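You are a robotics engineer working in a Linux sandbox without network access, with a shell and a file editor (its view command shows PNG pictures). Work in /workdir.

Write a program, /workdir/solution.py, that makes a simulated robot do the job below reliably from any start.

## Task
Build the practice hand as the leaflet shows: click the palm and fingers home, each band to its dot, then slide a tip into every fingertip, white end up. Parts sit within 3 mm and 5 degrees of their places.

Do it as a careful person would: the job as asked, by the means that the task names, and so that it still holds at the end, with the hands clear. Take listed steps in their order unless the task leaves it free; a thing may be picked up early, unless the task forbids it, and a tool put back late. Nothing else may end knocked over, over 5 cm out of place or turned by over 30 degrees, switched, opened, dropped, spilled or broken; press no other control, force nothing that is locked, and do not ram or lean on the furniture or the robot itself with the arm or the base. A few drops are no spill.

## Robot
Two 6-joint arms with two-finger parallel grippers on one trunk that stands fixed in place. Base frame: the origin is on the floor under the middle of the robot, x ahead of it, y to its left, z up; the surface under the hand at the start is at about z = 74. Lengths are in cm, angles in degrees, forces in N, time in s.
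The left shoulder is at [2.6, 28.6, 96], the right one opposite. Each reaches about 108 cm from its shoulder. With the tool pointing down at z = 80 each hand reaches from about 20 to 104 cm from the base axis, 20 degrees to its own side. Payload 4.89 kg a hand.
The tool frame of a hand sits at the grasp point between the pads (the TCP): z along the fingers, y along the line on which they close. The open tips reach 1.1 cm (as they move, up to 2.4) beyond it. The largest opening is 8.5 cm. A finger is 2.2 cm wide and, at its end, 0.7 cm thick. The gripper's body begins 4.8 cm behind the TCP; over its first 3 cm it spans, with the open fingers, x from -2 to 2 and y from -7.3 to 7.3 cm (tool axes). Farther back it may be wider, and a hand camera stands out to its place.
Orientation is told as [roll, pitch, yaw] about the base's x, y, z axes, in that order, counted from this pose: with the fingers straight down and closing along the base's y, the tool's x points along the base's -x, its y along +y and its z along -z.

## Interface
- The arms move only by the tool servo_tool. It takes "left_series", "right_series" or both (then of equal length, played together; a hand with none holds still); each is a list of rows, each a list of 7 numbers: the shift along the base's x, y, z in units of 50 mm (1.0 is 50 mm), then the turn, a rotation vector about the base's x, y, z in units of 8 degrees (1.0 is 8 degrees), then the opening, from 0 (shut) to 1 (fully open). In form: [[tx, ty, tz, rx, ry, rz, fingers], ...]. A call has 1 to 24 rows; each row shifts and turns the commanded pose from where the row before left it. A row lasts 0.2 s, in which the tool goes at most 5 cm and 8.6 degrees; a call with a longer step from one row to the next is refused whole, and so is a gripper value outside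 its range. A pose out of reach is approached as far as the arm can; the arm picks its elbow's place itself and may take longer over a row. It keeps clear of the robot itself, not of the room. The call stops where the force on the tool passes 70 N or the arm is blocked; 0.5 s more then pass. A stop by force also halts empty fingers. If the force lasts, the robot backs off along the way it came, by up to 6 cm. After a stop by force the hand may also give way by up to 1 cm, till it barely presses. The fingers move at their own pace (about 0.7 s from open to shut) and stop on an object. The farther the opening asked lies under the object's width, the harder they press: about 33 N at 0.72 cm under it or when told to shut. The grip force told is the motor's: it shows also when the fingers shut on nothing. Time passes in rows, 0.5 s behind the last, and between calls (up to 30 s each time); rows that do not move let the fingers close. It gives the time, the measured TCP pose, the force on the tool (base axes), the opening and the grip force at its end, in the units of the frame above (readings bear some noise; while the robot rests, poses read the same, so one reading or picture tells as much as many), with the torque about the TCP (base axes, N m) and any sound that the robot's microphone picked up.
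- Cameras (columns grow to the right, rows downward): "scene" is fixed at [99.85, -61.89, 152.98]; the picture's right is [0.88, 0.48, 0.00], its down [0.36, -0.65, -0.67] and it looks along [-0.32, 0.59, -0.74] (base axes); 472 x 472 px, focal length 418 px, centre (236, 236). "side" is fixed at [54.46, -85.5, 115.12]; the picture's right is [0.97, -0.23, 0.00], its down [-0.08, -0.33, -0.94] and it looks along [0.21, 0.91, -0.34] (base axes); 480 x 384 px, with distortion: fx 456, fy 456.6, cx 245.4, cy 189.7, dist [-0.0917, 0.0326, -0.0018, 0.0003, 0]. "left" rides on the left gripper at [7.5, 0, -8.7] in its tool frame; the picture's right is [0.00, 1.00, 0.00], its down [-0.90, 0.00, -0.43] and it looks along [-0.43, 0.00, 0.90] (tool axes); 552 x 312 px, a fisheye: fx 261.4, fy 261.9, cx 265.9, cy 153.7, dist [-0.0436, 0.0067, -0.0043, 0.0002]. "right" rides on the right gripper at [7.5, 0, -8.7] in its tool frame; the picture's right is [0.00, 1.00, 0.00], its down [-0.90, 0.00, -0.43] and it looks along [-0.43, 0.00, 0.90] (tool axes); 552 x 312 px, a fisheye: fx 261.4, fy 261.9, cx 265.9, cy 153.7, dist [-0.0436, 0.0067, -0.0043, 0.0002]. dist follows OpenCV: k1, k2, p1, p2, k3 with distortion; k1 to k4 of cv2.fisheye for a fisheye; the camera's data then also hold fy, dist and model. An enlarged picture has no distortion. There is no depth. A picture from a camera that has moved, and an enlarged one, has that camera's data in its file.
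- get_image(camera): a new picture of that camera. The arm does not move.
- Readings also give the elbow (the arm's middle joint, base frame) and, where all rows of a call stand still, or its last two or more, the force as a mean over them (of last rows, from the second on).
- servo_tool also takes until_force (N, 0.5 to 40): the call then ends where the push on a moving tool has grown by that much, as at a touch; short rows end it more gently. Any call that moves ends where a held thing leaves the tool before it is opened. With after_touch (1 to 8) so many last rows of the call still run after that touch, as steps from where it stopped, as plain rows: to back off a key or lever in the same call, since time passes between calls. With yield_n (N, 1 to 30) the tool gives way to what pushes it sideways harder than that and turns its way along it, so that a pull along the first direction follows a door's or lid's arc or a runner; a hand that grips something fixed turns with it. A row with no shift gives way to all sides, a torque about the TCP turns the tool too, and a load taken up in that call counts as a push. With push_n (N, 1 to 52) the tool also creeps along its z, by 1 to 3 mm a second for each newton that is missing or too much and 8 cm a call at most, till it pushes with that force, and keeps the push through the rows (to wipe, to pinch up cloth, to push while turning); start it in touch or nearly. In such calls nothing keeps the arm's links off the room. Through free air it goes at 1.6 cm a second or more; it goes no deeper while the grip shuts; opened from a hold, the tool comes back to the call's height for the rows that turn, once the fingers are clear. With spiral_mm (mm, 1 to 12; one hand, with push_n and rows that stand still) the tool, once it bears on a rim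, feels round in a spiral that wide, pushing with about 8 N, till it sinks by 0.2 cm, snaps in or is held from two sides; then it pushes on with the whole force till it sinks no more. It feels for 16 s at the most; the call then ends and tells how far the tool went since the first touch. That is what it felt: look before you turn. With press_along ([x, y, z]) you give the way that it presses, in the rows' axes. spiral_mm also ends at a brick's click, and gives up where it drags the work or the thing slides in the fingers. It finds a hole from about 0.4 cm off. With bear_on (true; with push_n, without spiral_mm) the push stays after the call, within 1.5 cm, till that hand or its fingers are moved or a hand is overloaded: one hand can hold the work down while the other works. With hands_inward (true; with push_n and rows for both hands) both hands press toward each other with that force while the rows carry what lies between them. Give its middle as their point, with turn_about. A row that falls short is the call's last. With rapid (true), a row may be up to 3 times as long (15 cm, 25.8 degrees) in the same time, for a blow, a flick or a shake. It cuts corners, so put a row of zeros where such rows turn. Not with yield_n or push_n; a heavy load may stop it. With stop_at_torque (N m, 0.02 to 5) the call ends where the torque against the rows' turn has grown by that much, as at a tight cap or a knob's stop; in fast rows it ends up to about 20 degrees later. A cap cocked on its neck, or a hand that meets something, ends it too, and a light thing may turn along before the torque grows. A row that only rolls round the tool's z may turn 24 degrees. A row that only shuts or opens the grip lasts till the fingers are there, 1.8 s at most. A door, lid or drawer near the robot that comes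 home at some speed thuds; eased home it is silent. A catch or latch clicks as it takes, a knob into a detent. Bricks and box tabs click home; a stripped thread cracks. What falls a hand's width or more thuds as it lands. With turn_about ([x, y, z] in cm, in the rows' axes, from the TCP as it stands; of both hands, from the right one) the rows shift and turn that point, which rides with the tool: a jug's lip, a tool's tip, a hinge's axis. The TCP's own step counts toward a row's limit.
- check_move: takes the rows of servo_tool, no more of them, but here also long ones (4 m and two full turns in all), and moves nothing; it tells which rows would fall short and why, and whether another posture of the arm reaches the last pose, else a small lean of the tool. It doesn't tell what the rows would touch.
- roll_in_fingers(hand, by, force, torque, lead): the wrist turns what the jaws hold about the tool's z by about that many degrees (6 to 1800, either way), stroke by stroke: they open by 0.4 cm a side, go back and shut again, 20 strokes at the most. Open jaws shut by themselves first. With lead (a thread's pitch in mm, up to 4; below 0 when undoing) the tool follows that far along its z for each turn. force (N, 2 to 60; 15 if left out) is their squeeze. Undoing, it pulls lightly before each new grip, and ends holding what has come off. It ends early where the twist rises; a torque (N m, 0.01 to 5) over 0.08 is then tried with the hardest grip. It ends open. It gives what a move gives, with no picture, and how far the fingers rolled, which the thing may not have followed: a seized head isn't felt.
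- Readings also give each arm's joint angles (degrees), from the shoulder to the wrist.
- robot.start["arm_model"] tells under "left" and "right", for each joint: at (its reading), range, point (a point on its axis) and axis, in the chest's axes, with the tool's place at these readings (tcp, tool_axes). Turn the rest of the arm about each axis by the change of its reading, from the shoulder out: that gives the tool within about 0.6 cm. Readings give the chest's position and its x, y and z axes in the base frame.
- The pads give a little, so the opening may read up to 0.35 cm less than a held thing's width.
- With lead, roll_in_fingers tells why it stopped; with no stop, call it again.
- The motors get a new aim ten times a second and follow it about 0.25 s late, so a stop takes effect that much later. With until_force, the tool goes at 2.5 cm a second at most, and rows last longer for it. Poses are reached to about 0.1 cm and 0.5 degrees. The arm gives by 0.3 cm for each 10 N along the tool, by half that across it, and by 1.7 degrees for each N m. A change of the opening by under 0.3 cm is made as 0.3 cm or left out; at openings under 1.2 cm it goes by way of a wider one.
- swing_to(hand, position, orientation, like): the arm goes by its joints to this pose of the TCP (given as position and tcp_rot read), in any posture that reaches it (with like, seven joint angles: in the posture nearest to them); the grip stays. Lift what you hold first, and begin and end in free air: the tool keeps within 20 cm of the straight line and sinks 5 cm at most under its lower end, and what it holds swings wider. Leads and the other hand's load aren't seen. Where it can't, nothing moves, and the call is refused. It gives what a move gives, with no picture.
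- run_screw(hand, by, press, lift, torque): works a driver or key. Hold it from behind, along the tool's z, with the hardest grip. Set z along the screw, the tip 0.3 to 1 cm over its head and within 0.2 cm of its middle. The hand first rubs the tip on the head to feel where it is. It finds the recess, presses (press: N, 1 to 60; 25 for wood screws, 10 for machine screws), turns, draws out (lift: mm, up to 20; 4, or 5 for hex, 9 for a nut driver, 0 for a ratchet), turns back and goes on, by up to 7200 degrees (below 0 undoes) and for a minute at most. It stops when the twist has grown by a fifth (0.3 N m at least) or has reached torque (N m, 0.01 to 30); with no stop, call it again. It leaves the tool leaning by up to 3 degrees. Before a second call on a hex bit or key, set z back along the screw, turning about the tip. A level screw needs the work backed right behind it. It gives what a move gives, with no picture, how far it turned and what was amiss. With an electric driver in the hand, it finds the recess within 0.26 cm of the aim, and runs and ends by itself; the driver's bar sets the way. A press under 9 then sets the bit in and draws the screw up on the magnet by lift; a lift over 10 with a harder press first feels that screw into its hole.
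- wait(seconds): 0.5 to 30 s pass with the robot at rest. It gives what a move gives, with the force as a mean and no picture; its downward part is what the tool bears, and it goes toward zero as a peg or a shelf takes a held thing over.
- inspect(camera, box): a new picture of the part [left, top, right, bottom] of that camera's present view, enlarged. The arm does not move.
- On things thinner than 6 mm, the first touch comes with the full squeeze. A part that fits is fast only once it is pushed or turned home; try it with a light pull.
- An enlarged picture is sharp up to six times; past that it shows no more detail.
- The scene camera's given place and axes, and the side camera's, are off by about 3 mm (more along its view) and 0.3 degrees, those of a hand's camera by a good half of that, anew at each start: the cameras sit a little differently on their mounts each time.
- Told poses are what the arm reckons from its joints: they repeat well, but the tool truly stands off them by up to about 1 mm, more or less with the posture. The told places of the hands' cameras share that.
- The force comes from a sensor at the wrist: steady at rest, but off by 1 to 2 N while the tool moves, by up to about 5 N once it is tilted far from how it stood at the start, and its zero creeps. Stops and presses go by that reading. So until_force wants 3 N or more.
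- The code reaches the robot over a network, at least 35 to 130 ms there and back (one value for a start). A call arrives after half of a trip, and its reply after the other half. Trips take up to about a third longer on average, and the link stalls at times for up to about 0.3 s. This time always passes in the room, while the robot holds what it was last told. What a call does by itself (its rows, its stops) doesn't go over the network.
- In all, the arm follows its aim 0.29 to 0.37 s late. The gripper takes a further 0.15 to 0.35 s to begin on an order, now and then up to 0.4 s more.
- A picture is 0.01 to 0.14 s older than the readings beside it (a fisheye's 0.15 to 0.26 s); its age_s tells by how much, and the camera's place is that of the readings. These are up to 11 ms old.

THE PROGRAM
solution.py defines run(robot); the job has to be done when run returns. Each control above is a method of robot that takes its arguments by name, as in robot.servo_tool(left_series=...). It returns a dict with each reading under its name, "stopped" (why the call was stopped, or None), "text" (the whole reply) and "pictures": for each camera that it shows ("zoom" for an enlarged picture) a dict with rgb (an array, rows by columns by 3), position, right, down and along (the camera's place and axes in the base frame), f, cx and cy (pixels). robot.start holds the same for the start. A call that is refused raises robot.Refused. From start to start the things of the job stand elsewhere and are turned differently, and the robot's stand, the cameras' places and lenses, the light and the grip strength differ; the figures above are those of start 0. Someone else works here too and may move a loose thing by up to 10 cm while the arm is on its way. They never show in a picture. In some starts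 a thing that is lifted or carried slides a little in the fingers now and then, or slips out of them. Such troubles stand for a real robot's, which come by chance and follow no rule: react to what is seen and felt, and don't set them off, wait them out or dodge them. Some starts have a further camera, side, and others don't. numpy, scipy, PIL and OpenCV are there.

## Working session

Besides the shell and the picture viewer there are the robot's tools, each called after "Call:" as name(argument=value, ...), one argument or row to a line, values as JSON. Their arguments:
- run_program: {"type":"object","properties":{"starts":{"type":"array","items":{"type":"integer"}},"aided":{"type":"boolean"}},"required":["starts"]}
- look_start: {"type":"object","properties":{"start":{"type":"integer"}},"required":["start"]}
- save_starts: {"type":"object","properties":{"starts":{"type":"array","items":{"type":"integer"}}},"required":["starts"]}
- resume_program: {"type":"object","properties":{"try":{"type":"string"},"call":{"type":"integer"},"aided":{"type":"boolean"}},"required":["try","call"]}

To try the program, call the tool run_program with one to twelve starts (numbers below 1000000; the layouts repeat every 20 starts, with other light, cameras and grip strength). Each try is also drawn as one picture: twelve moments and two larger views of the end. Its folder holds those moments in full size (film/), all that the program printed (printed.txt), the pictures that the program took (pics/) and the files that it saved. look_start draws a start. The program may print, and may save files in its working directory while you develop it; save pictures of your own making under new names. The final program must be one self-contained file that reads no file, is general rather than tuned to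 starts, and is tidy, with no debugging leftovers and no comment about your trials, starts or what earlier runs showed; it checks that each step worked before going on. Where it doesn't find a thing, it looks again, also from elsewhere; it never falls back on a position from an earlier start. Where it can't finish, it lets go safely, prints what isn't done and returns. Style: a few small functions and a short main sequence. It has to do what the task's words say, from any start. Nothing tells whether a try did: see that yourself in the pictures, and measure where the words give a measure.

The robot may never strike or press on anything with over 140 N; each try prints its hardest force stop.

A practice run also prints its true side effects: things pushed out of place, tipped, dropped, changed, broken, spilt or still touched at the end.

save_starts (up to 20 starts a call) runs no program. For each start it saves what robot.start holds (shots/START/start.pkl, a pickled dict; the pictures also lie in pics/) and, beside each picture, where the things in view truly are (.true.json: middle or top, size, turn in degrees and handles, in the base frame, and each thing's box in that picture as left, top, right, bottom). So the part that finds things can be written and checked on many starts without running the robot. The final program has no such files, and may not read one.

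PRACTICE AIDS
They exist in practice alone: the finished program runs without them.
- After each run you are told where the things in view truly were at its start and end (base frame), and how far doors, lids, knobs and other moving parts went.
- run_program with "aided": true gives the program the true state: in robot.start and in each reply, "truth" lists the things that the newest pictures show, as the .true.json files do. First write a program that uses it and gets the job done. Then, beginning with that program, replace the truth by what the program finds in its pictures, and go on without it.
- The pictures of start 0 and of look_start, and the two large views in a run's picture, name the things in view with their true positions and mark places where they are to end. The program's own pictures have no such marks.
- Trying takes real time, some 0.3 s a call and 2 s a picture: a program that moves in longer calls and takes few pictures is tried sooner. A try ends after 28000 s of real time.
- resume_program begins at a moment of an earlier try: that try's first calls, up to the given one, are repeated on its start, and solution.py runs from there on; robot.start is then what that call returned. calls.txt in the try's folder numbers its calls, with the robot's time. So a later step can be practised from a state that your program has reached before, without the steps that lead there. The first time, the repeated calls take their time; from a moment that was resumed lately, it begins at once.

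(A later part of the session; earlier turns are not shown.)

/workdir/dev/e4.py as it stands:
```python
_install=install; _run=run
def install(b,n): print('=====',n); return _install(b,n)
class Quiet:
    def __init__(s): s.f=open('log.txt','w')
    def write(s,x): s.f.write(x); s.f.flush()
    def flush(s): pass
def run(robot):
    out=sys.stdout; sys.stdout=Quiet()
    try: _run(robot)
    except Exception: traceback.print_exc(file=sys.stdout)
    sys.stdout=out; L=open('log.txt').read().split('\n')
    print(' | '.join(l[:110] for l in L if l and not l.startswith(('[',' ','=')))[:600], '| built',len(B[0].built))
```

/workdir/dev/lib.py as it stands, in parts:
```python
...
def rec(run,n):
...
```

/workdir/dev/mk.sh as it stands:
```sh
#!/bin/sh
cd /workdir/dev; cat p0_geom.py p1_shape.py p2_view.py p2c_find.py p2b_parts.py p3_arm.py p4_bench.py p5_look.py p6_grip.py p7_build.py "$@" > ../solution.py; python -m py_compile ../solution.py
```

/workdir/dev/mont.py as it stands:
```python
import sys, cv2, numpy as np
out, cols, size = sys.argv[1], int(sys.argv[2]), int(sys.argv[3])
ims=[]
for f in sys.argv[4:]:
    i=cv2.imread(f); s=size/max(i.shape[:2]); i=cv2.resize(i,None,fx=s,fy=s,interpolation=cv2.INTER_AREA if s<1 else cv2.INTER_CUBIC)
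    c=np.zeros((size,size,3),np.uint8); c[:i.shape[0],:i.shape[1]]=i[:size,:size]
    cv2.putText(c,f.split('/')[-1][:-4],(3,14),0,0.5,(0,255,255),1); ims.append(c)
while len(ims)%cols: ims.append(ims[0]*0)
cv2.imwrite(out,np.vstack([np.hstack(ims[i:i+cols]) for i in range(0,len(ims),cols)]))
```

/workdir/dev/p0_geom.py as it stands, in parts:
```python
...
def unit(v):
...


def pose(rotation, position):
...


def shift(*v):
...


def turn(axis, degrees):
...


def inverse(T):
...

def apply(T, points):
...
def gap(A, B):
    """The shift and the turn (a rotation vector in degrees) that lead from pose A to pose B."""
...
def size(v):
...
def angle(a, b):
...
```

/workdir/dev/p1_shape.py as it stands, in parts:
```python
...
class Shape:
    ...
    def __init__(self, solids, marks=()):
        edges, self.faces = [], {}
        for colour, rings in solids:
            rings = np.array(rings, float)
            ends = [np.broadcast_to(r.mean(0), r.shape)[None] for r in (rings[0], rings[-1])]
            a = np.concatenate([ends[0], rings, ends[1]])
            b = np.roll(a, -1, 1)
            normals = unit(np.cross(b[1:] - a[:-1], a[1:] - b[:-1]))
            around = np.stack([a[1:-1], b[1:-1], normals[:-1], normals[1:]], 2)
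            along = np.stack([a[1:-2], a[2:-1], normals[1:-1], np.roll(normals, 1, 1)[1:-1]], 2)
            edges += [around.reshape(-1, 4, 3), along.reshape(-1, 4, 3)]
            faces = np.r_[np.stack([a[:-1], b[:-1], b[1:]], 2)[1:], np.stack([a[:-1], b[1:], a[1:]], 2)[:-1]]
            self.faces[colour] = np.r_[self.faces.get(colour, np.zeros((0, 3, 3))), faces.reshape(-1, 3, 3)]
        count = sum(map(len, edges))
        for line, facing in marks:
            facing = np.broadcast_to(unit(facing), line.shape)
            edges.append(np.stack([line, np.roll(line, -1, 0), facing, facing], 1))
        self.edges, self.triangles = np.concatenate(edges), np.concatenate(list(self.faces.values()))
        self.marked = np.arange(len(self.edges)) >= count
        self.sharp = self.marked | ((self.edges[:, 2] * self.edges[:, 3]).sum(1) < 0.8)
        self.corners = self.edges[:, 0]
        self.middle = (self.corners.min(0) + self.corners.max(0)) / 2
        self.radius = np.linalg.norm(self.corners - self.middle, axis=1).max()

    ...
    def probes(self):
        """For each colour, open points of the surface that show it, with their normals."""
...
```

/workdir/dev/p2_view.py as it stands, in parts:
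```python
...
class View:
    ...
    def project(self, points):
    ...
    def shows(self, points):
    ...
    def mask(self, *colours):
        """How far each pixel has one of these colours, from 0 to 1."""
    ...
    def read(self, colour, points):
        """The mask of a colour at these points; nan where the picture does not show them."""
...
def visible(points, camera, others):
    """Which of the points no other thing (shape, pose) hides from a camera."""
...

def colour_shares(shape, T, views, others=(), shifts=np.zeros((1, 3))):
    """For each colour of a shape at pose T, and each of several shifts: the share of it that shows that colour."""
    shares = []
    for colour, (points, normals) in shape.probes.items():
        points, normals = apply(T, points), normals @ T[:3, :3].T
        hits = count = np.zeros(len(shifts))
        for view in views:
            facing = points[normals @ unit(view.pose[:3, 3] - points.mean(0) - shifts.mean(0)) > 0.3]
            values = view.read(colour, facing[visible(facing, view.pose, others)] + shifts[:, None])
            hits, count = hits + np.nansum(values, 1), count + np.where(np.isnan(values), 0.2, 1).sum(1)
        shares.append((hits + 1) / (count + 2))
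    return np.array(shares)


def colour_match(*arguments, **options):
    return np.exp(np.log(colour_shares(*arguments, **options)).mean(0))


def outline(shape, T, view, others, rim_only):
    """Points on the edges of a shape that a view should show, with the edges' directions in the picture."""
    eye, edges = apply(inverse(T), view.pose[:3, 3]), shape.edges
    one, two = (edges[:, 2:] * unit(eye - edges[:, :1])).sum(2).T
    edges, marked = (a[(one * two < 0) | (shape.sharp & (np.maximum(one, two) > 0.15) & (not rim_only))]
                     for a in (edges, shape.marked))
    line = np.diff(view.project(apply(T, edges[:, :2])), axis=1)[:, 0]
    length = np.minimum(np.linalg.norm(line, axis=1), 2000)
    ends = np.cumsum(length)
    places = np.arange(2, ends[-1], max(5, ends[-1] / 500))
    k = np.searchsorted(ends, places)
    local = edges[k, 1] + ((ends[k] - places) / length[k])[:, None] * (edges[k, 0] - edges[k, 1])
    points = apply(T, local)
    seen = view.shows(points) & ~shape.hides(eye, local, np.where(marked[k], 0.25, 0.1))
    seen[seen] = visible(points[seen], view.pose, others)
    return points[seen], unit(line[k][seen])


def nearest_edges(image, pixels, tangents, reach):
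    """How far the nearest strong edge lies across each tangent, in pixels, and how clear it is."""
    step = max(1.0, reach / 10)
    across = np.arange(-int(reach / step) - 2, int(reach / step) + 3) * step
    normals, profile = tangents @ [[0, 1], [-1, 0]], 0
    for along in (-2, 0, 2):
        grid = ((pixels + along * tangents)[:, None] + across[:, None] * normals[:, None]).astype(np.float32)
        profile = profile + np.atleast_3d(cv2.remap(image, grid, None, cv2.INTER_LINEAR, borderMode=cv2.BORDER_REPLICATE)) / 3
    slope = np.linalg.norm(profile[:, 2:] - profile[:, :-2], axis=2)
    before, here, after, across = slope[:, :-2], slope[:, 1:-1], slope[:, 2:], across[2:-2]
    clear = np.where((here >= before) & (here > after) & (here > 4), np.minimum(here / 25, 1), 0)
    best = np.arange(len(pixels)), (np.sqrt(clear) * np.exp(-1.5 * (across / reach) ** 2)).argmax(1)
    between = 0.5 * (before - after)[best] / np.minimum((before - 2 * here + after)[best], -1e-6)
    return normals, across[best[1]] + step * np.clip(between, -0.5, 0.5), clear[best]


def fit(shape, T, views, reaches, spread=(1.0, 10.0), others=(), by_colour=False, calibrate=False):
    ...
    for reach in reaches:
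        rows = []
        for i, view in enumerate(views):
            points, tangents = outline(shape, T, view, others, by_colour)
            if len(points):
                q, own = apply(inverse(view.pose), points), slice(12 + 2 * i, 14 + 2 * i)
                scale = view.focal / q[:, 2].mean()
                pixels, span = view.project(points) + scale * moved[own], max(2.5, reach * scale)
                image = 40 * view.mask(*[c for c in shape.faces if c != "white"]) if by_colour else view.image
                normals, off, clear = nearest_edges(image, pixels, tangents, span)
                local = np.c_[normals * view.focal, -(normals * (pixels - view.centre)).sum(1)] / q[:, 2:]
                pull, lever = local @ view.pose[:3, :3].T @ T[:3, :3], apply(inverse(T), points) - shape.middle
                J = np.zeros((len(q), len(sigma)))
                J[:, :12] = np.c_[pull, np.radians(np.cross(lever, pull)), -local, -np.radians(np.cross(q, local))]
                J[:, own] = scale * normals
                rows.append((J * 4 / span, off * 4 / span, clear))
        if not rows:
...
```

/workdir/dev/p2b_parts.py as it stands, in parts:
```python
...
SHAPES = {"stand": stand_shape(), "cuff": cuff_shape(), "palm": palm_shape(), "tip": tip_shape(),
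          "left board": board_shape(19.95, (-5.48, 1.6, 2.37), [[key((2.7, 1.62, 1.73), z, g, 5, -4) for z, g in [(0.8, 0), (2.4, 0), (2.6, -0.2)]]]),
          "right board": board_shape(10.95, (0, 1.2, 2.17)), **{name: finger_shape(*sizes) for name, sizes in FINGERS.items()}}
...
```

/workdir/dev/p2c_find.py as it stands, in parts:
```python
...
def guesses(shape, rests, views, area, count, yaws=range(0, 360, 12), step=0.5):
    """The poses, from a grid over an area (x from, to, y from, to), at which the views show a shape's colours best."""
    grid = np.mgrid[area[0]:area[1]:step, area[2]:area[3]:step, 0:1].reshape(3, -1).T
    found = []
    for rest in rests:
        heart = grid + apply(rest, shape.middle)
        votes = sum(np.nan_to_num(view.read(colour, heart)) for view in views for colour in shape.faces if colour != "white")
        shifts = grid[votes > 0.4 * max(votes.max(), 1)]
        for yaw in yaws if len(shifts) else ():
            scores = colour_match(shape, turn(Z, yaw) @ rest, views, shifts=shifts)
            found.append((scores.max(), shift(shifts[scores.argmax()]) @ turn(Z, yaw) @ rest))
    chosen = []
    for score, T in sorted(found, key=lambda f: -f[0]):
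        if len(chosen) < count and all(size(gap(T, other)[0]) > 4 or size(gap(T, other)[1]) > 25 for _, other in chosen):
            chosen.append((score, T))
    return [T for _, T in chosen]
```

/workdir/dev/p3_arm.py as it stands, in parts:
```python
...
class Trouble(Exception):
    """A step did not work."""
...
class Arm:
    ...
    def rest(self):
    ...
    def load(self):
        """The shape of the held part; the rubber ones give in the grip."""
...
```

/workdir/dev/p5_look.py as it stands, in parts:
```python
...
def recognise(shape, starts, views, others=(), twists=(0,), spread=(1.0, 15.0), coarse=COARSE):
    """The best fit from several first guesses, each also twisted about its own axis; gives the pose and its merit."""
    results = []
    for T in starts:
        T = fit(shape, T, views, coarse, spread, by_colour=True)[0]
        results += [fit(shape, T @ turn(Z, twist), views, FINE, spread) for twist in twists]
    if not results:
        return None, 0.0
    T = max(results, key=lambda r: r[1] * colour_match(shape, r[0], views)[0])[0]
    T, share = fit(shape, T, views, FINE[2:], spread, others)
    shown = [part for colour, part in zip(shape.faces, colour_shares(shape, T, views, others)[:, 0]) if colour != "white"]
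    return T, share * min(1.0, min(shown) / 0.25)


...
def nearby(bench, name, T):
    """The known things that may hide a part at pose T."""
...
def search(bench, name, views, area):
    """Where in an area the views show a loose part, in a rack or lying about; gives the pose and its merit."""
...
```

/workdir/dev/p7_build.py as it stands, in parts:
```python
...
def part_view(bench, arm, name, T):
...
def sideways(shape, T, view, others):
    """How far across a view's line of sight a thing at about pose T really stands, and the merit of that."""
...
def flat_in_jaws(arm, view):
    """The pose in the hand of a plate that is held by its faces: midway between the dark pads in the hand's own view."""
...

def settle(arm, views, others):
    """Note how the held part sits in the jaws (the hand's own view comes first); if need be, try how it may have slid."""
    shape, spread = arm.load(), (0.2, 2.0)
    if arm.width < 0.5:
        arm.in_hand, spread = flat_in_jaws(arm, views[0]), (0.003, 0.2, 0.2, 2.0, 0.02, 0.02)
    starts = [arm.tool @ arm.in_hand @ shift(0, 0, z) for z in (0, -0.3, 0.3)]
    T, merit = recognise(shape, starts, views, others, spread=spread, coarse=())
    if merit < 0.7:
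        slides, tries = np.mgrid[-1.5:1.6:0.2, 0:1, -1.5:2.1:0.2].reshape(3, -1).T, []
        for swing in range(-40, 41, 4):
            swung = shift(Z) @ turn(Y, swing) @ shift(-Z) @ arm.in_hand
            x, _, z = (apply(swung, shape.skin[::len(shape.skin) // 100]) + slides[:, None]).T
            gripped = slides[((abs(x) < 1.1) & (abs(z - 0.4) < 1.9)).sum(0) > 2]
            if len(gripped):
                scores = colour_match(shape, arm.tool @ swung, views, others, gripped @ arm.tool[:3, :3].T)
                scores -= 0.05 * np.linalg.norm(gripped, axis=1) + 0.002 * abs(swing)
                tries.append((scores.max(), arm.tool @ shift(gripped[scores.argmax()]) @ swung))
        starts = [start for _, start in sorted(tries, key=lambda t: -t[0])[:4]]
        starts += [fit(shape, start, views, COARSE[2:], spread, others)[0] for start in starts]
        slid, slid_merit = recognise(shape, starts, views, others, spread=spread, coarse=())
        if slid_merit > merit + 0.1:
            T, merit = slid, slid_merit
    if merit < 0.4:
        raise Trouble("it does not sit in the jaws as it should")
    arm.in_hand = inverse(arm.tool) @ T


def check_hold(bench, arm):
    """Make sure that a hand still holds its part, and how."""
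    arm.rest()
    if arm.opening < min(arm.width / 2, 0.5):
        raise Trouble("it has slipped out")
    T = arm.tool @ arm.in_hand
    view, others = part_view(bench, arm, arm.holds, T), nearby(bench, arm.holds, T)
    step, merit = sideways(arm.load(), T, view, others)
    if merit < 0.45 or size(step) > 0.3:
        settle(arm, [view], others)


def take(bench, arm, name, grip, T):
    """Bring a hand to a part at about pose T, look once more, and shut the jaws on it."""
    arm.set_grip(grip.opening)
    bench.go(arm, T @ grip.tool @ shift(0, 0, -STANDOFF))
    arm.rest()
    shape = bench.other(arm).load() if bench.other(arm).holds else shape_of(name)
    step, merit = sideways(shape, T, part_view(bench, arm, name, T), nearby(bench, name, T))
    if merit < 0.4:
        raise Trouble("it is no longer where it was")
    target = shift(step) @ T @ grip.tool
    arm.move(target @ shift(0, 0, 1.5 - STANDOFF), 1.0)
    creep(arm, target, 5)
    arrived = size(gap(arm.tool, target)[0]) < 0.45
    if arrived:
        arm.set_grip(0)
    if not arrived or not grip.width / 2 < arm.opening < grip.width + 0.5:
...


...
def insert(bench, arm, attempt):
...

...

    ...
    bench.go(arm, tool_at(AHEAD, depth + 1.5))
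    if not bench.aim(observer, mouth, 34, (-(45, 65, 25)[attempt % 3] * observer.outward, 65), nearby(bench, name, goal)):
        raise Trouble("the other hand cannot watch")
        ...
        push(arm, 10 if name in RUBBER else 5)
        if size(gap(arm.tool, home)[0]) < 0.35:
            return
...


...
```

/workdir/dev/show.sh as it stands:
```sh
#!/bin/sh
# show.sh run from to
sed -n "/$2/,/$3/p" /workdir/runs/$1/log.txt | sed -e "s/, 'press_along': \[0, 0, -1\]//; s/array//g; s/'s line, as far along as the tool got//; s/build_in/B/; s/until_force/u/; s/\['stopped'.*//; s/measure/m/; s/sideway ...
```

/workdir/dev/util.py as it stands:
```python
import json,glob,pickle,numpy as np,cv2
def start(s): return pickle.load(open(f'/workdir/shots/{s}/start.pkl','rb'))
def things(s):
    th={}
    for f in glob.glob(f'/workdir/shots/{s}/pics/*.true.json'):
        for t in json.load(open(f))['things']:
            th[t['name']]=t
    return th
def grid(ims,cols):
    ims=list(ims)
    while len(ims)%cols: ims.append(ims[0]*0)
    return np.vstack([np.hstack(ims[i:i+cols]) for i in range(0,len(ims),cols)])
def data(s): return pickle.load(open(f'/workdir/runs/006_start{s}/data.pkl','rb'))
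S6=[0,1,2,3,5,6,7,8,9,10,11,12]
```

View /workdir/v/a.png

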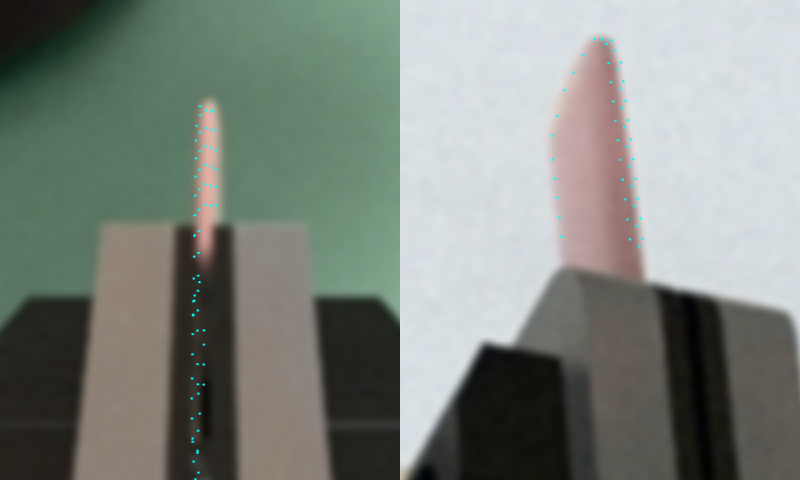

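```bash
cd /workdir/dev; python - <<'EOF'
s=open('p7_build.py').read()
s=s.replace("""        arm.in_hand, spread = flat_in_jaws(arm, views[0]), (0.003, 0.2, 0.2, 2.0, 0.02, 0.02)
""","""        arm.in_hand, views, spread = flat_in_jaws(arm, views[0]), views[1:], (0.003, 0.2, 0.2, 2.0, 0.02, 0.02)
""")
a=s.index('def check_hold'); b=s.index('def take(')
s=s[:a]+'''def check_hold(bench, arm):
    """Make sure that a hand still holds its part and, unless its camera sees that edge-on, how."""
    arm.rest()
    if arm.opening < min(arm.width / 2, 0.5):
        raise Trouble("it has slipped out")
    if arm.width > 0.5:
        T = arm.tool @ arm.in_hand
        view, others = part_view(bench, arm, arm.holds, T), nearby(bench, arm.holds, T)
        step, merit = sideways(arm.load(), T, view, others)
        if merit < 0.45 or size(step) > 0.3:
            settle(arm, [view], others)


'''+s[b:]
s=s.replace("(45, 65, 25)[attempt % 3]","(45, 25, 65)[attempt % 3]")
open('p7_build.py','w').write(s)
EOF
cat > t_l.py <<'EOF'
from lib import *
import types
ims=[]
for run in ('016_start2','016_start3','016_start8'):
    L=open(f'/workdir/runs/{run}/log.txt').read().split('===== tip',1)[1].split('\n')
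    for i,l in enumerate(L):
        if 'insert/measure/settle' in l and 'settle' not in L[i-1] and 'push' not in L[i-3]:
            n=int(l[1:].split(']')[0]); d=rec(run,n)
            side=min(d['tools'],key=lambda k:d['tools'][k][1]); V=d['views'][::1 if side=='left' else -1]; tool,op=d['tools'][side]
            arm=types.SimpleNamespace(tool=tool,opening=op,width=.17,in_hand=inverse(tool)@d['starts'][0],load=lambda:SHAPES['tip'])
            y0=arm.in_hand[1,3]; settle(arm,V,d['others']); T=tool@arm.in_hand; m=recognise(SHAPES['tip'],[T],V[1:],d['others'],spread=(.001,.01),coarse=())[1]
            out=f"{run} {n} {arm.in_hand[:3,3]} {angle(arm.in_hand[:3,2],-Z):.1f} {m:.2f} |"; H=arm.in_hand
            for dx,dz,sw in ((.5,0,0),(0,.6,0),(0,-.6,0),(0,0,12),(.3,.3,-20)):
                arm.in_hand=shift(dx,0,dz+1.8)@turn(Y,sw)@shift(0,0,-1.8)@H
                try: settle(arm,V,d['others']); e=gap(H,arm.in_hand); out+=f' {size(e[0]):.2f}/{size(e[1]):.0f}'
                except Trouble: out+=' X'
            print(out)
EOF
python t_l.py
```

```text
016_start2 121 [ 0.541 -0.11   5.287] 9.7 0.50 | 0.00/0 0.37/0 0.01/0 0.00/0 0.07/6
016_start2 125 [ 0.593 -0.1    5.302] 10.8 0.74 | X 0.22/0 0.00/0 X X
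016_start2 134 [ 0.604 -0.06   5.263] 10.2 0.72 | 0.01/1 0.01/1 0.05/1 0.25/9 X
016_start2 137 [ 0.601 -0.065  5.28 ] 10.1 0.65 | X 0.20/0 0.00/0 X X
016_start2 151 [-0.213  0.095  4.742] 1.3 0.77 | X 0.00/0 0.01/0 X X
016_start2 155 [-0.248  0.105  4.727] 1.7 0.87 | X 0.93/0 0.00/0 0.12/5 X
016_start2 163 [-0.255  0.045  4.71 ] 1.5 0.68 | 0.53/1 0.01/0 0.02/0 0.44/11 X
016_start3 114 [ 0.631 -0.03   5.436] 10.1 0.85 | 0.01/1 0.27/0 0.20/1 0.35/8 X
016_start3 117 [ 0.616 -0.02   5.435] 10.3 0.89 | 0.02/1 0.38/0 0.00/0 0.02/0 X
016_start3 129 [-0.274  0.08   5.076] 0.1 0.80 | 0.06/4 0.00/0 0.00/0 X X
016_start3 133 [-0.275  0.055  5.067] 0.1 0.88 | X 0.46/0 0.00/0 0.25/7 X
016_start3 141 [-0.297  0.07   5.058] 0.1 0.74 | 0.55/0 0.01/0 0.29/0 X X
016_start3 145 [-0.262  0.085  5.043] 0.1 0.79 | X 0.36/0 0.20/0 0.37/8 X
016_start8 117 [ 0.399 -0.1    5.331] 9.5 0.60 | 0.00/0 0.00/0 0.17/0 0.00/0 0.05/3
016_start8 121 [ 0.467 -0.085  5.334] 10.4 0.88 | X 0.47/0 0.00/0 X X
016_start8 133 [-0.32   0.04   5.064] 0.2 0.75 | X 0.00/0 0.01/0 X X
016_start8 136 [-0.293  0.01   5.108] 0.1 0.80 | X 0.70/0 0.00/0 0.28/14 X
016_start8 148 [0.203 0.085 5.062] 0.8 0.72 | X 0.20/0 0.24/1 0.40/10 X
016_start8 152 [0.276 0.06  5.014] 2.5 0.82 | 0.00/0 0.51/0 0.00/0 0.00/0 0.02/1
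016_start8 162 [0.068 0.05  5.   ] 17.7 0.51 | 0.06/1 0.01/0 0.66/0 0.40/11 X
```

```bash
cd /workdir/dev; python - <<'EOF'
s=open('p2_view.py').read()
s=s.replace('''def nearest_edges(''','''def edge_match(shape, T, view, others, shifts):
    """For each of several shifts of a shape at pose T: how well its outline lies on edges in a view."""
    points, tangents = outline(shape, T, view, others, False)
    if not len(points):
        return np.zeros(len(shifts))
    across = tangents @ [[0, 1], [-1, 0]] * max(1.5, 0.07 * view.focal / size(points[0] - view.pose[:3, 3]))
    pixels = view.project(points + shifts[:, None])
    one, two = (cv2.remap(view.image, (pixels + side).astype(np.float32), None, cv2.INTER_LINEAR) for side in (across, -across))
    return np.where(view.shows(points + shifts[:, None]), np.minimum(np.linalg.norm(one - two, axis=2) / 25, 1), 0.3).mean(1)


def nearest_edges(''')
a=s.index('def colour_shares'); b=s.index('def outline')
s=s[:a]+'''def colour_match(shape, T, views, others=(), shifts=np.zeros((1, 3)), but=()):
    """For each of several shifts of a shape at pose T: the mean share of its surface that shows the right colour."""
    shares = []
    for colour, (points, normals) in shape.probes.items():
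        points, normals = apply(T, points), normals @ T[:3, :3].T
        hits = count = np.zeros(len(shifts))
        for view in views:
            facing = points[normals @ unit(view.pose[:3, 3] - points.mean(0) - shifts.mean(0)) > 0.3]
            values = view.read(colour, facing[visible(facing, view.pose, others)] + shifts[:, None])
            hits, count = hits + np.nansum(values, 1), count + np.where(np.isnan(values), 0.2, 1).sum(1)
        shares.append((hits + 1) / (count + 2))
    return np.array(shares)


'''+s[b:] if False else s
s=s.replace('''def colour_match(*arguments, **options):
    return np.exp(np.log(colour_shares(*arguments, **options)).mean(0))
''','''def colour_match(*arguments, **options):
    return np.exp(np.log(colour_shares(*arguments, **options)).mean(0))
''')
s=s.replace('''def colour_shares(shape, T, views, others=(), shifts=np.zeros((1, 3))):''','''def colour_shares(shape, T, views, others=(), shifts=np.zeros((1, 3)), white=False):''')
s=s.replace('''    for colour, (points, normals) in shape.probes.items():
        points, normals = apply(T, points), normals @ T[:3, :3].T
        hits''','''    for colour in shape.faces if white else shape.colours:
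        points, normals = apply(T, shape.probes[colour][0]), shape.probes[colour][1] @ T[:3, :3].T
        hits''')
s=s.replace('''view.mask(*[c for c in shape.faces if c != "white"])''','view.mask(*shape.colours)')
open('p2_view.py','w').write(s)
s=open('p1_shape.py').read()
s=s.replace("        self.corners = self.edges[:, 0]\n","        self.corners, self.colours = self.edges[:, 0], [colour for colour in self.faces if colour != \"white\"]\n")
open('p1_shape.py','w').write(s)
s=open('p2c_find.py').read()
s=s.replace('for colour in shape.faces if colour != "white")','for colour in shape.colours)').replace("views, shifts=shifts)","views, shifts=shifts, white=True)")
open('p2c_find.py','w').write(s)
s=open('p5_look.py').read()
s=s.replace('''    shown = [part for colour, part in zip(shape.faces, colour_shares(shape, T, views, others)[:, 0]) if colour != "white"]
    return T, share * min(1.0, min(shown) / 0.25)''','''    return T, share * min(1.0, colour_shares(shape, T, views, others).min() / 0.25)''')
open('p5_look.py','w').write(s)
s=open('p7_build.py').read()
a=s.index('def settle'); b=s.index('def check_hold')
s=s[:a]+'''def settle(arm, views, others):
    """Note how the held part sits in the jaws, where it may have slid and swung; the hand's own view comes first."""
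    shape, spread = arm.load(), (0.2, 2.0)
    if arm.width < 0.5:
        arm.in_hand, views, spread = flat_in_jaws(arm, views[0]), views[1:], (0.003, 0.2, 0.2, 2.0, 0.02, 0.02)
    slides, tries = np.mgrid[-1.2:1.21:0.12, 0:1, -1.2:1.7:0.12].reshape(3, -1).T, []
    for swing in range(-30, 31, 3):
        T, shifts = arm.tool @ shift(1.5 * Z) @ turn(Y, swing) @ shift(-1.5 * Z) @ arm.in_hand, slides @ arm.tool[:3, :3].T
        scores = np.mean([edge_match(shape, T, view, others, shifts) for view in views], 0)
        scores = scores * colour_match(shape, T, views, others, shifts) ** 0.5 - 0.04 * np.linalg.norm(slides, axis=1)
        tries.append((scores.max() - 0.001 * abs(swing), shift(shifts[scores.argmax()]) @ T))
    T, merit = recognise(shape, [arm.tool @ arm.in_hand], views, others, spread=spread, coarse=())
    slid, slid_merit = recognise(shape, [T for _, T in sorted(tries, key=lambda t: -t[0])[:3]], views, others, spread=spread, coarse=())
    if max(merit, slid_merit) < 0.4:
        raise Trouble("it does not sit in the jaws as it should")
    arm.in_hand = inverse(arm.tool) @ (slid if slid_merit > merit + 0.015 else T)


'''+s[b:]
open('p7_build.py','w').write(s)
EOF
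cat > t_s.py <<'EOF'
from lib import *
import types,sys,re
for run in sys.argv[2:]:
    L=open(f'/workdir/runs/{run}/log.txt').read().split('\n')
    for i,l in enumerate(L):
        if 'insert/measure/settle' in l and 'settle' not in L[i-1] and 'push' not in L[i-3]:
            n=int(l[1:].split(']')[0]); d=rec(run,n)
            if not re.search(sys.argv[1],d['name']): continue
            side=min(d['tools'],key=lambda k:size(d['tools'][k][0][:3,3]-d['T'][:3,3])); V=sorted(d['views'],key=lambda v:size(v.pose[:3,3]-d['T'][:3,3])); tool,op=d['tools'][side]
            arm=types.SimpleNamespace(tool=tool,opening=op,width=.17 if d['name']=='tip' else 2,in_hand=inverse(tool)@d['starts'][0],holds='tip' if d['name']=='tip' else d['name']); arm.load=lambda:Arm.load(arm)
            t=time.time(); settle(arm,V,d['others']); t=time.time()-t; T=tool@arm.in_hand; m=recognise(arm.load(),[T],V[d['name']=='tip':],d['others'],spread=(.001,.01),coarse=())[1]; e=gap(d['T'],T)
            out=f"{run[9:]} {n} {d['name']} {t:.1f}s {size(e[0]):.2f}/{size(e[1]):.1f} {m:.2f} |"; H=arm.in_hand
            for dx,dz,sw in ((.5,0,0),(0,.6,0),(0,-.6,0),(0,0,12),(.3,.3,-20)):
                arm.in_hand=shift(dx,0,dz+1.8)@turn(Y,sw)@shift(0,0,-1.8)@H
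                try: settle(arm,V,d['others']); e=gap(H,arm.in_hand); out+=f' {size(e[0]):.2f}/{size(e[1]):.0f}' if size(e[0])>.06 or size(e[1])>1.5 else ' .'
                except Trouble: out+=' X'
            print(out,flush=True)
EOF
python t_s.py tip 016_start2 016_start3 016_start8 > /tmp/a.txt & python t_s.py '^[^t]|thumb' 016_start2 016_start8 > /tmp/b.txt; wait; cat /tmp/a.txt /tmp/b.txt
```

```text
2 121 tip 0.3s 0.29/0.8 0.50 | . . . . .
2 125 tip 0.4s 0.27/1.2 0.74 | . . . . .
2 134 tip 0.2s 0.09/1.4 0.72 | . 0.03/2 . . 0.08/5
2 137 tip 0.3s 0.03/1.0 0.65 | . 0.43/0 . . .
2 151 tip 0.2s 0.25/3.2 0.77 | . . . . .
2 155 tip 0.3s 0.25/0.4 0.87 | . . . . .
2 163 tip 0.2s 0.11/3.8 0.68 | . 0.09/5 0.04/2 0.08/5 .
3 114 tip 0.3s 0.21/0.9 0.85 | . . . . .
3 117 tip 0.5s 0.15/0.6 0.89 | . . . . .
3 129 tip 0.3s 0.28/1.0 0.80 | . . . . .
3 133 tip 0.4s 0.20/0.7 0.88 | . 0.46/0 . . .
3 141 tip 0.2s 0.33/3.3 0.74 | . . . . .
3 145 tip 0.4s 0.31/4.3 0.79 | . . . . .
8 117 tip 0.3s 0.10/2.3 0.60 | . . . . .
8 121 tip 0.4s 0.04/1.0 0.88 | . 0.29/0 . . .
8 133 tip 0.2s 0.05/2.0 0.75 | . . . . .
8 136 tip 0.3s 0.04/1.5 0.80 | . 0.42/0 . . .
8 148 tip 0.2s 0.26/0.5 0.72 | 0.07/2 0.09/3 . . 0.08/3
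8 152 tip 0.3s 0.28/0.9 0.82 | . 0.51/0 . . .
8 162 tip 0.2s 0.58/17.3 0.68 | 0.05/3 0.13/7 0.13/8 0.09/6 0.11/6
2 6 cuff 0.4s 0.00/0.0 0.85 | . . . . .
2 9 cuff 0.8s 0.00/0.0 0.81 | . . . . .
2 24 palm 0.9s 0.00/0.0 0.72 | . . . . .
2 27 palm 1.5s 0.00/0.0 0.72 | . . . . .
2 46 thumb 0.7s 0.00/0.0 0.84 | . . . . .
2 49 thumb 0.9s 0.00/0.0 0.88 | . . . . .
2 61 index 0.6s 0.00/0.0 0.82 | . . . . .
2 64 index 0.9s 0.00/0.0 0.87 | . . . . .
2 76 middle 0.7s 0.00/0.0 0.78 | . . . . .
2 79 middle 0.9s 0.00/0.0 0.90 | . . . . .
2 91 ring 0.7s 0.00/0.0 0.83 | . . . . .
2 94 ring 1.0s 0.00/0.0 0.87 | . . . . .
2 106 little 0.7s 0.00/0.1 0.82 | . . . . .
2 109 little 1.0s 0.00/0.0 0.89 | . . . . .
8 6 cuff 0.5s 0.00/0.0 0.90 | . . . . .
8 9 cuff 1.0s 0.00/0.0 0.94 | . . . . .
8 24 palm 0.9s 0.00/0.0 0.73 | . . . . .
8 27 palm 0.9s 0.00/0.0 0.72 | . . . . .
8 42 thumb 0.6s 0.00/0.2 0.83 | . . . . .
8 45 thumb 1.1s 0.00/0.0 0.90 | . . . . .
8 57 index 0.6s 0.00/0.0 0.88 | . . . . .
8 60 index 1.0s 0.00/0.0 0.89 | . . . . .
8 72 middle 0.7s 0.00/0.0 0.79 | . . . . .
8 75 middle 0.9s 0.00/0.0 0.92 | . . . . .
8 87 ring 0.6s 0.00/0.2 0.88 | . . . . .
8 90 ring 1.0s 0.00/0.1 0.92 | . . . . .
8 102 little 0.6s 0.00/0.2 0.81 | . . . . .
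8 105 little 1.0s 0.00/0.0 0.92 | . . . . .
```

```bash
cd /workdir/dev; python - <<'EOF'
s=open('p7_build.py').read()
s=s.replace("if size(gap(arm.tool, home)[0]) < 0.35:","if arm.tool[2, 3] < home[2, 3] + 0.35:")
open('p7_build.py','w').write(s)
EOF
./mk.sh dbg.py e4.py
```

```text
(no output)
```

Call:
run_program(
  starts=[5,10,14,23],
  aided=true,
)

```text
start 5: the program ran to its end; ended at 1049 s after 540 calls; force stops 0; side effects: none; picture: runs/017_start5/film.png
truly, at the start (base frame, cm): hand stand middle [78.3, 9.0, 77.1], turned -90.0 degrees; gold wrist cuff middle [81.9, 50.9, 75.9], turned -26.0 degrees; long french tip middle [72.0, -9.8, 77.0], turned -70.0 degrees; long french tip middle [73.7, -14.5, 77.0], turned -70.0 degrees; long french tip middle [75.6, -19.1, 77.0], turned -70.0 degrees; long french tip middle [77.3, -23.8, 77.0], turned -70.0 degrees; long french tip middle [78.9, -28.5, 77.0], turned -70.0 degrees; practice palm middle [75.8, 28.9, 76.5], turned -91.0 degrees; practice thumb middle [58.2, 32.8, 75.0], turned 28.0 degrees; index finger middle [68.8, 28.2, 79.4], turned -90.0 degrees; middle finger middle [68.8, 33.2, 79.8], turned -90.0 degrees; ring finger middle [68.8, 48.2, 79.5], turned -90.0 degrees; little finger middle [68.8, 38.2, 78.7], turned -90.0 degrees; right practice hand parts board middle [75.5, -19.2, 75.1], turned -70.0 degrees; left practice hand parts board middle [74.3, 38.2, 75.3], turned -90.0 degrees
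truly, at the end (base frame, cm): hand stand middle [78.3, 9.0, 77.1], turned -90.0 degrees; gold wrist cuff middle [78.3, 9.0, 76.7], turned -90.0 degrees; long french tip middle [78.0, 10.1, 95.5], turned -90.0 degrees; long french tip middle [78.0, 7.9, 94.9], turned -90.0 degrees; long french tip middle [78.0, 12.3, 94.7], turned -90.0 degrees; long french tip middle [78.0, 14.9, 88.5], turned -90.0 degrees; long french tip middle [78.0, 5.8, 93.3], turned -90.0 degrees; practice palm middle [78.3, 10.3, 82.7], turned -90.0 degrees; practice thumb middle [78.3, 14.8, 85.2], turned -90.0 degrees; index finger middle [78.3, 12.3, 90.6], turned -91.0 degrees; middle finger middle [78.3, 10.1, 91.0], turned -90.0 degrees; ring finger middle [78.3, 7.9, 90.7], turned -90.0 degrees; little finger middle [78.3, 5.7, 89.9], turned -90.0 degrees; left practice hand parts board middle [74.3, 38.2, 75.3], turned -90.0 degrees
 | built 12

start 10: the program ran to its end; ended at 559 s after 267 calls; force stops 0; side effects: none; picture: runs/017_start10/film.png
truly, at the start (base frame, cm): hand stand middle [73.3, -1.0, 77.1], turned -90.0 degrees; gold wrist cuff middle [77.8, 44.7, 75.1], turned 158.0 degrees; long french tip middle [72.1, -20.7, 77.0], turned -95.0 degrees; long french tip middle [71.6, -25.7, 77.0], turned -95.0 degrees; long french tip middle [71.3, -30.7, 77.0], turned -95.0 degrees; long french tip middle [70.9, -35.7, 77.0], turned -95.0 degrees; long french tip middle [70.3, -40.7, 77.0], turned -95.0 degrees; practice palm middle [80.0, 27.7, 76.5], turned -158.0 degrees; practice thumb middle [59.9, 18.6, 75.8], turned -169.0 degrees; index finger middle [63.8, 18.2, 79.4], turned -90.0 degrees; middle finger middle [63.8, 23.2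, 79.8], turned -90.0 degrees; ring finger middle [63.8, 38.2, 79.5], turned -90.0 degrees; little finger middle [63.8, 28.2, 78.7], turned -90.0 degrees; right practice hand parts board middle [71.3, -30.7, 75.1], turned -95.0 degrees; left practice hand parts board middle [69.3, 28.2, 75.3], turned -90.0 degrees
truly, at the end (base frame, cm): hand stand middle [73.3, -1.0, 77.1], turned -90.0 degrees; gold wrist cuff middle [73.3, -1.0, 76.7], turned -90.0 degrees; long french tip middle [72.1, -20.7, 77.0], turned -95.0 degrees; long french tip middle [71.6, -25.7, 77.0], turned -95.0 degrees; long french tip middle [71.3, -30.7, 77.0], turned -95.0 degrees; long french tip middle [70.9, -35.7, 77.0], turned -95.0 degrees; long french tip middle [70.3, -40.7, 77.0], turned -95.0 degrees; practice palm middle [56.0, 6.2, 75.7], turned -90.0 degrees; practice thumb middle [59.9, 18.6, 75.8], turned -169.0 degrees; index finger middle [63.8, 18.2, 79.4], turned -90.0 degrees; middle finger middle [63.8, 23.2, 79.8], turned -90.0 degrees; ring finger middle [63.8, 38.2, 79.5], turned -90.0 degrees; little finger middle [63.8, 28.2, 78.7], turned -90.0 degrees; left practice hand parts board middle [69.3, 28.2, 75.3], turned -90.0 degrees; right practice hand parts board middle [71.3, -30.7, 75.1], turned -95.0 degrees
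palm: it is no longer where it was | palm: it is no longer where it was | palm: it is no longer where it was | palm: it is no longer where it was | palm: it is no longer where it was | palm: it is no longer where it was | palm: it is no longer where it was | the palm could not be put in; not done: palm, thumb, index, middle, ring, little, tip 1, tip 2, tip 3, tip 4,  | built 1

start 14: the program ran to its end; ended at 1104 s after 560 calls; force stops 0; side effects: none; picture: runs/017_start14/film.png
truly, at the start (base frame, cm): hand stand middle [63.3, 9.0, 77.1], turned -90.0 degrees; gold wrist cuff middle [69.4, 53.9, 75.5], turned -124.0 degrees; long french tip middle [64.9, -10.3, 77.0], turned -95.0 degrees; long french tip middle [64.4, -15.3, 77.0], turned -95.0 degrees; long french tip middle [64.2, -20.3, 77.0], turned -95.0 degrees; long french tip middle [63.7, -25.3, 77.0], turned -95.0 degrees; long french tip middle [63.2, -30.2, 77.0], turned -95.0 degrees; practice palm middle [66.0, 40.0, 76.5], turned -14.0 degrees; practice thumb middle [48.3, 51.8, 75.0], turned 177.0 degrees; index finger middle [53.8, 28.2, 79.4], turned -90.0 degrees; middle finger middle [53.8, 33.2, 79.8], turned -90.0 degrees; ring finger middle [53.8, 48.2, 79.5], turned -90.0 degrees; little finger middle [53.8, 38.2, 78.7], turned -90.0 degrees; right practice hand parts board middle [64.1, -20.3, 75.1], turned -95.0 degrees; left practice hand parts board middle [59.3, 38.2, 75.3], turned -90.0 degrees
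truly, at the end (base frame, cm): hand stand middle [63.3, 9.0, 77.1], turned -90.0 degrees; gold wrist cuff middle [63.3, 9.0, 76.7], turned -90.0 degrees; long french tip middle [63.0, 10.1, 95.5], turned -90.0 degrees; long french tip middle [63.0, 7.9, 94.9], turned -90.0 degrees; long french tip middle [63.0, 12.3, 94.7], turned -90.0 degrees; long french tip middle [63.0, 5.7, 93.3], turned -90.0 degrees; long french tip middle [63.0, 14.8, 88.5], turned -90.0 degrees; practice palm middle [63.3, 10.3, 82.7], turned -90.0 degrees; practice thumb middle [63.3, 14.8, 85.2], turned -90.0 degrees; index finger middle [63.3, 12.3, 90.6], turned -91.0 degrees; middle finger middle [63.3, 10.1, 91.0], turned -90.0 degrees; ring finger middle [63.3, 7.9, 90.7], turned -89.0 degrees; little finger middle [63.3, 5.7, 89.9], turned -89.0 degrees; left practice hand parts board middle [59.3, 38.2, 75.3], turned -90.0 degrees; right practice hand parts board middle [63.9, -20.3, 75.1], turned -95.0 degrees
 | built 12

start 23: the program ran to its end; ended at 1007 s after 532 calls; force stops 0; side effects: none; picture: runs/017_start23/film.png
truly, at the start (base frame, cm): hand stand middle [73.3, 14.0, 77.1], turned -90.0 degrees; gold wrist cuff middle [89.8, 59.6, 75.1], turned -89.0 degrees; long french tip middle [66.3, -4.4, 77.0], turned -111.0 degrees; long french tip middle [64.6, -9.1, 77.0], turned -111.0 degrees; long french tip middle [62.9, -13.8, 77.0], turned -111.0 degrees; long french tip middle [61.1, -18.5, 77.0], turned -111.0 degrees; long french tip middle [59.2, -23.1, 77.0], turned -111.0 degrees; practice palm middle [72.2, 36.2, 79.7], turned -40.0 degrees; practice thumb middle [59.5, 55.7, 75.8], turned 66.0 degrees; index finger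 middle [63.8, 33.2, 79.4], turned -90.0 degrees; middle finger middle [63.8, 38.2, 79.8], turned -90.0 degrees; ring finger middle [63.8, 53.2, 79.5], turned -90.0 degrees; little finger middle [63.8, 43.2, 78.7], turned -90.0 degrees; right practice hand parts board middle [62.8, -13.8, 75.1], turned -111.0 degrees; left practice hand parts board middle [69.3, 43.2, 75.3], turned -90.0 degrees
truly, at the end (base frame, cm): hand stand middle [73.3, 14.0, 77.1], turned -90.0 degrees; gold wrist cuff middle [73.3, 14.0, 76.7], turned -90.0 degrees; long french tip middle [73.0, 15.1, 95.5], turned -90.0 degrees; long french tip middle [73.0, 12.9, 94.9], turned -89.0 degrees; long french tip middle [73.0, 17.3, 94.7], turned -90.0 degrees; long french tip middle [73.0, 10.7, 93.3], turned -90.0 degrees; long french tip middle [73.0, 19.8, 88.5], turned -90.0 degrees; practice palm middle [73.3, 15.3, 82.7], turned -90.0 degrees; practice thumb middle [73.3, 19.8, 85.2], turned -90.0 degrees; index finger middle [73.3, 17.3, 90.6], turned -90.0 degrees; middle finger middle [73.3, 15.1, 91.0], turned -90.0 degrees; ring finger middle [73.3, 12.9, 90.7], turned -90.0 degrees; little finger middle [73.3, 10.7, 89.9], turned -90.0 degrees; left practice hand parts board middle [69.3, 43.2, 75.3], turned -90.0 degrees; right practice hand parts board middle [62.5, -13.7, 75.1], turned -110.0 degrees
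 | built 12
```

```bash
cd /workdir/dev; ./show.sh 017_start10 "===== palm" "recover/follow" | head -30; grep -c . ../runs/017_start10/log.txt; grep "hand_over/take" ../runs/017_start*/log.txt | grep merit | cut -c9-130
```

```text
65
017_start10/log.txt:[19] hand_over/take/sideways merit 0.35 moved [ 0.07 -0.21 -0.13] [ 0. -0.  0.] [4.4]
017_start10/log.txt:[23] hand_over/take/sideways merit 0.25 moved [ 0.21  0.08 -0.25] [-0.  0.  0.] [4.4]
017_start10/log.txt:[29] hand_over/take/sideways merit 0.28 moved [ 0.08 -0.01 -0.16] [ 0. -0.  0.] [4.4]
017_start10/log.txt:[33] hand_over/take/sideways merit 0.19 moved [ 0.05 -0.   -0.02] [ 0.  0. -0.] [4.4]
017_start10/log.txt:[37] hand_over/take/sideways merit 0.20 moved [ 0.09  0.02 -0.2 ] [0. 0. 0.] [4.4]
017_start10/log.txt:[43] hand_over/take/sideways merit 0.22 moved [ 0.16  0.07 -0.2 ] [-0. -0. -0.] [4.4]
017_start10/log.txt:[47] hand_over/take/sideways merit 0.23 moved [ 0.01  0.02 -0.04] [-0.  0.  0.] [4.4]
017_start14/log.txt:[19] hand_over/take/sideways merit 0.71 moved [ 0.19 -0.14  0.16] [-0.  0. -0.] [4.39]
017_start14/log.txt:[36] hand_over/take/sideways merit 0.64 moved [ 0.23  0.09 -0.04] [ 0. -0.  0.] [5.0]
017_start14/log.txt:[39] hand_over/take/sideways merit 0.69 moved [ 0.01 -0.   -0.01] [-0.  0. -0.] [1.4]
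017_start23/log.txt:[33] hand_over/take/sideways merit 0.82 moved [0.02 0.11 0.02] [ 0. -0. -0.] [1.36]
017_start5/log.txt:[19] hand_over/take/sideways merit 0.71 moved [ 0.24 -0.21  0.25] [-0.  0.  0.] [4.39]
017_start5/log.txt:[36] hand_over/take/sideways merit 0.82 moved [ 0.01  0.   -0.04] [0. 0. 0.] [1.35]sed: -e expression #1, char 23: unknown command: 'f'
```

```bash
cd /workdir/dev; cut -c1-170 ../runs/017_start10/log.txt | sed -n 17,42p; R=../runs/017_start10; python mont.py /workdir/v/a.png 4 400 $R/v016_0.jpg $R/v017_0.jpg $R/v018_0.jpg $R/v019_0.jpg $R/v022_0.jpg $R/v023_0.jpg $R/v029_0.jpg $R/v033_0.jpg
```

```text
  t173 insert/push left 8 {'push_n': 5, 'press_along': [0, 0, -1]} went [ 0.02 -0.01  0.  ] at [73.93 -1.01 78.33] F [-0.7  0.2  4.8] open 5.88 30.4 
[12] check_built/sideways merit 0.54 moved [-0.05  0.   -0.01] [ 0. -0. -0.] []
[13] check_built/sideways merit 0.83 moved [0.   0.05 0.  ] [-0. -0.  0.] []
[14] check_built merit 0.80 moved [ 0.05 -0.03  0.  ] [ 0.04 -0.13  0.03] []
===== palm
[15] pick/examine merit 0.80 moved [-0.02  0.01 -0.01] [ 0.22  0.11 -0.06] []
[16] pick/take/sideways merit 0.83 moved [-0.02  0.02  0.  ] [ 0. -0.  0.] []
  t222 pick/take/creep left 12 {'until_force': 5} went [ 0.19 -0.25 -3.46] at [80.62 22.83 77.75] F [-0.3 -0.5  0.6] open 6.47 0.1 
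  t224 pick/take left 2 {} went [ 0.01 -0.01  0.05] at [80.63 22.82 77.8 ] F [-0.2 -0.8  1.2] open 4.4 26.2 
[17] pick/check_hold/sideways merit 0.69 moved [-0.03  0.01  0.01] [0. 0. 0.] [4.4]
[18] hand_over/check_hold/sideways merit 0.74 moved [-0.08 -0.04 -0.18] [0. 0. 0.] [4.4]
[19] hand_over/take/sideways merit 0.35 moved [ 0.07 -0.21 -0.13] [ 0. -0.  0.] [4.4]
palm: it is no longer where it was
[20] recover/check_hold/sideways merit 0.76 moved [-0.08 -0.04 -0.18] [0. 0. 0.] [4.4]
[21] recover/follow_stand merit 0.77 moved [-0.   -0.01 -0.01] [-0.    0.   -0.02] [4.4]
[22] hand_over/check_hold/sideways merit 0.52 moved [-0.04 -0.13 -0.34] [ 0.  0. -0.] [4.4]
[23] hand_over/take/sideways merit 0.25 moved [ 0.21  0.08 -0.25] [-0.  0.  0.] [4.4]
palm: it is no longer where it was
[24] recover/check_hold/sideways merit 0.40 moved [-0.06 -0.12 -0.18] [ 0. -0. -0.] [4.4]
[25] recover/check_hold/settle merit 0.73 moved [ 0.01 -0.15 -0.19] [ 3.47  2.18 -0.65] [4.4]
[26] recover/check_hold/settle merit 0.79 moved [-0.12  0.04  0.  ] [0.13 0.06 0.13] [4.4]
[27] recover/follow_stand merit 0.76 moved [-0.01  0.01 -0.02] [-0.    0.   -0.05] [4.4]
[28] hand_over/check_hold/sideways merit 0.58 moved [-0.12  0.23  0.13] [ 0. -0. -0.] [4.4]
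[29] hand_over/take/sideways merit 0.28 moved [ 0.08 -0.01 -0.16] [ 0. -0.  0.] [4.4]
palm: it is no longer where it was
[30] recover/check_hold/sideways merit 0.61 moved [-0.12  0.22  0.13] [ 0. -0. -0.] [4.4]
```

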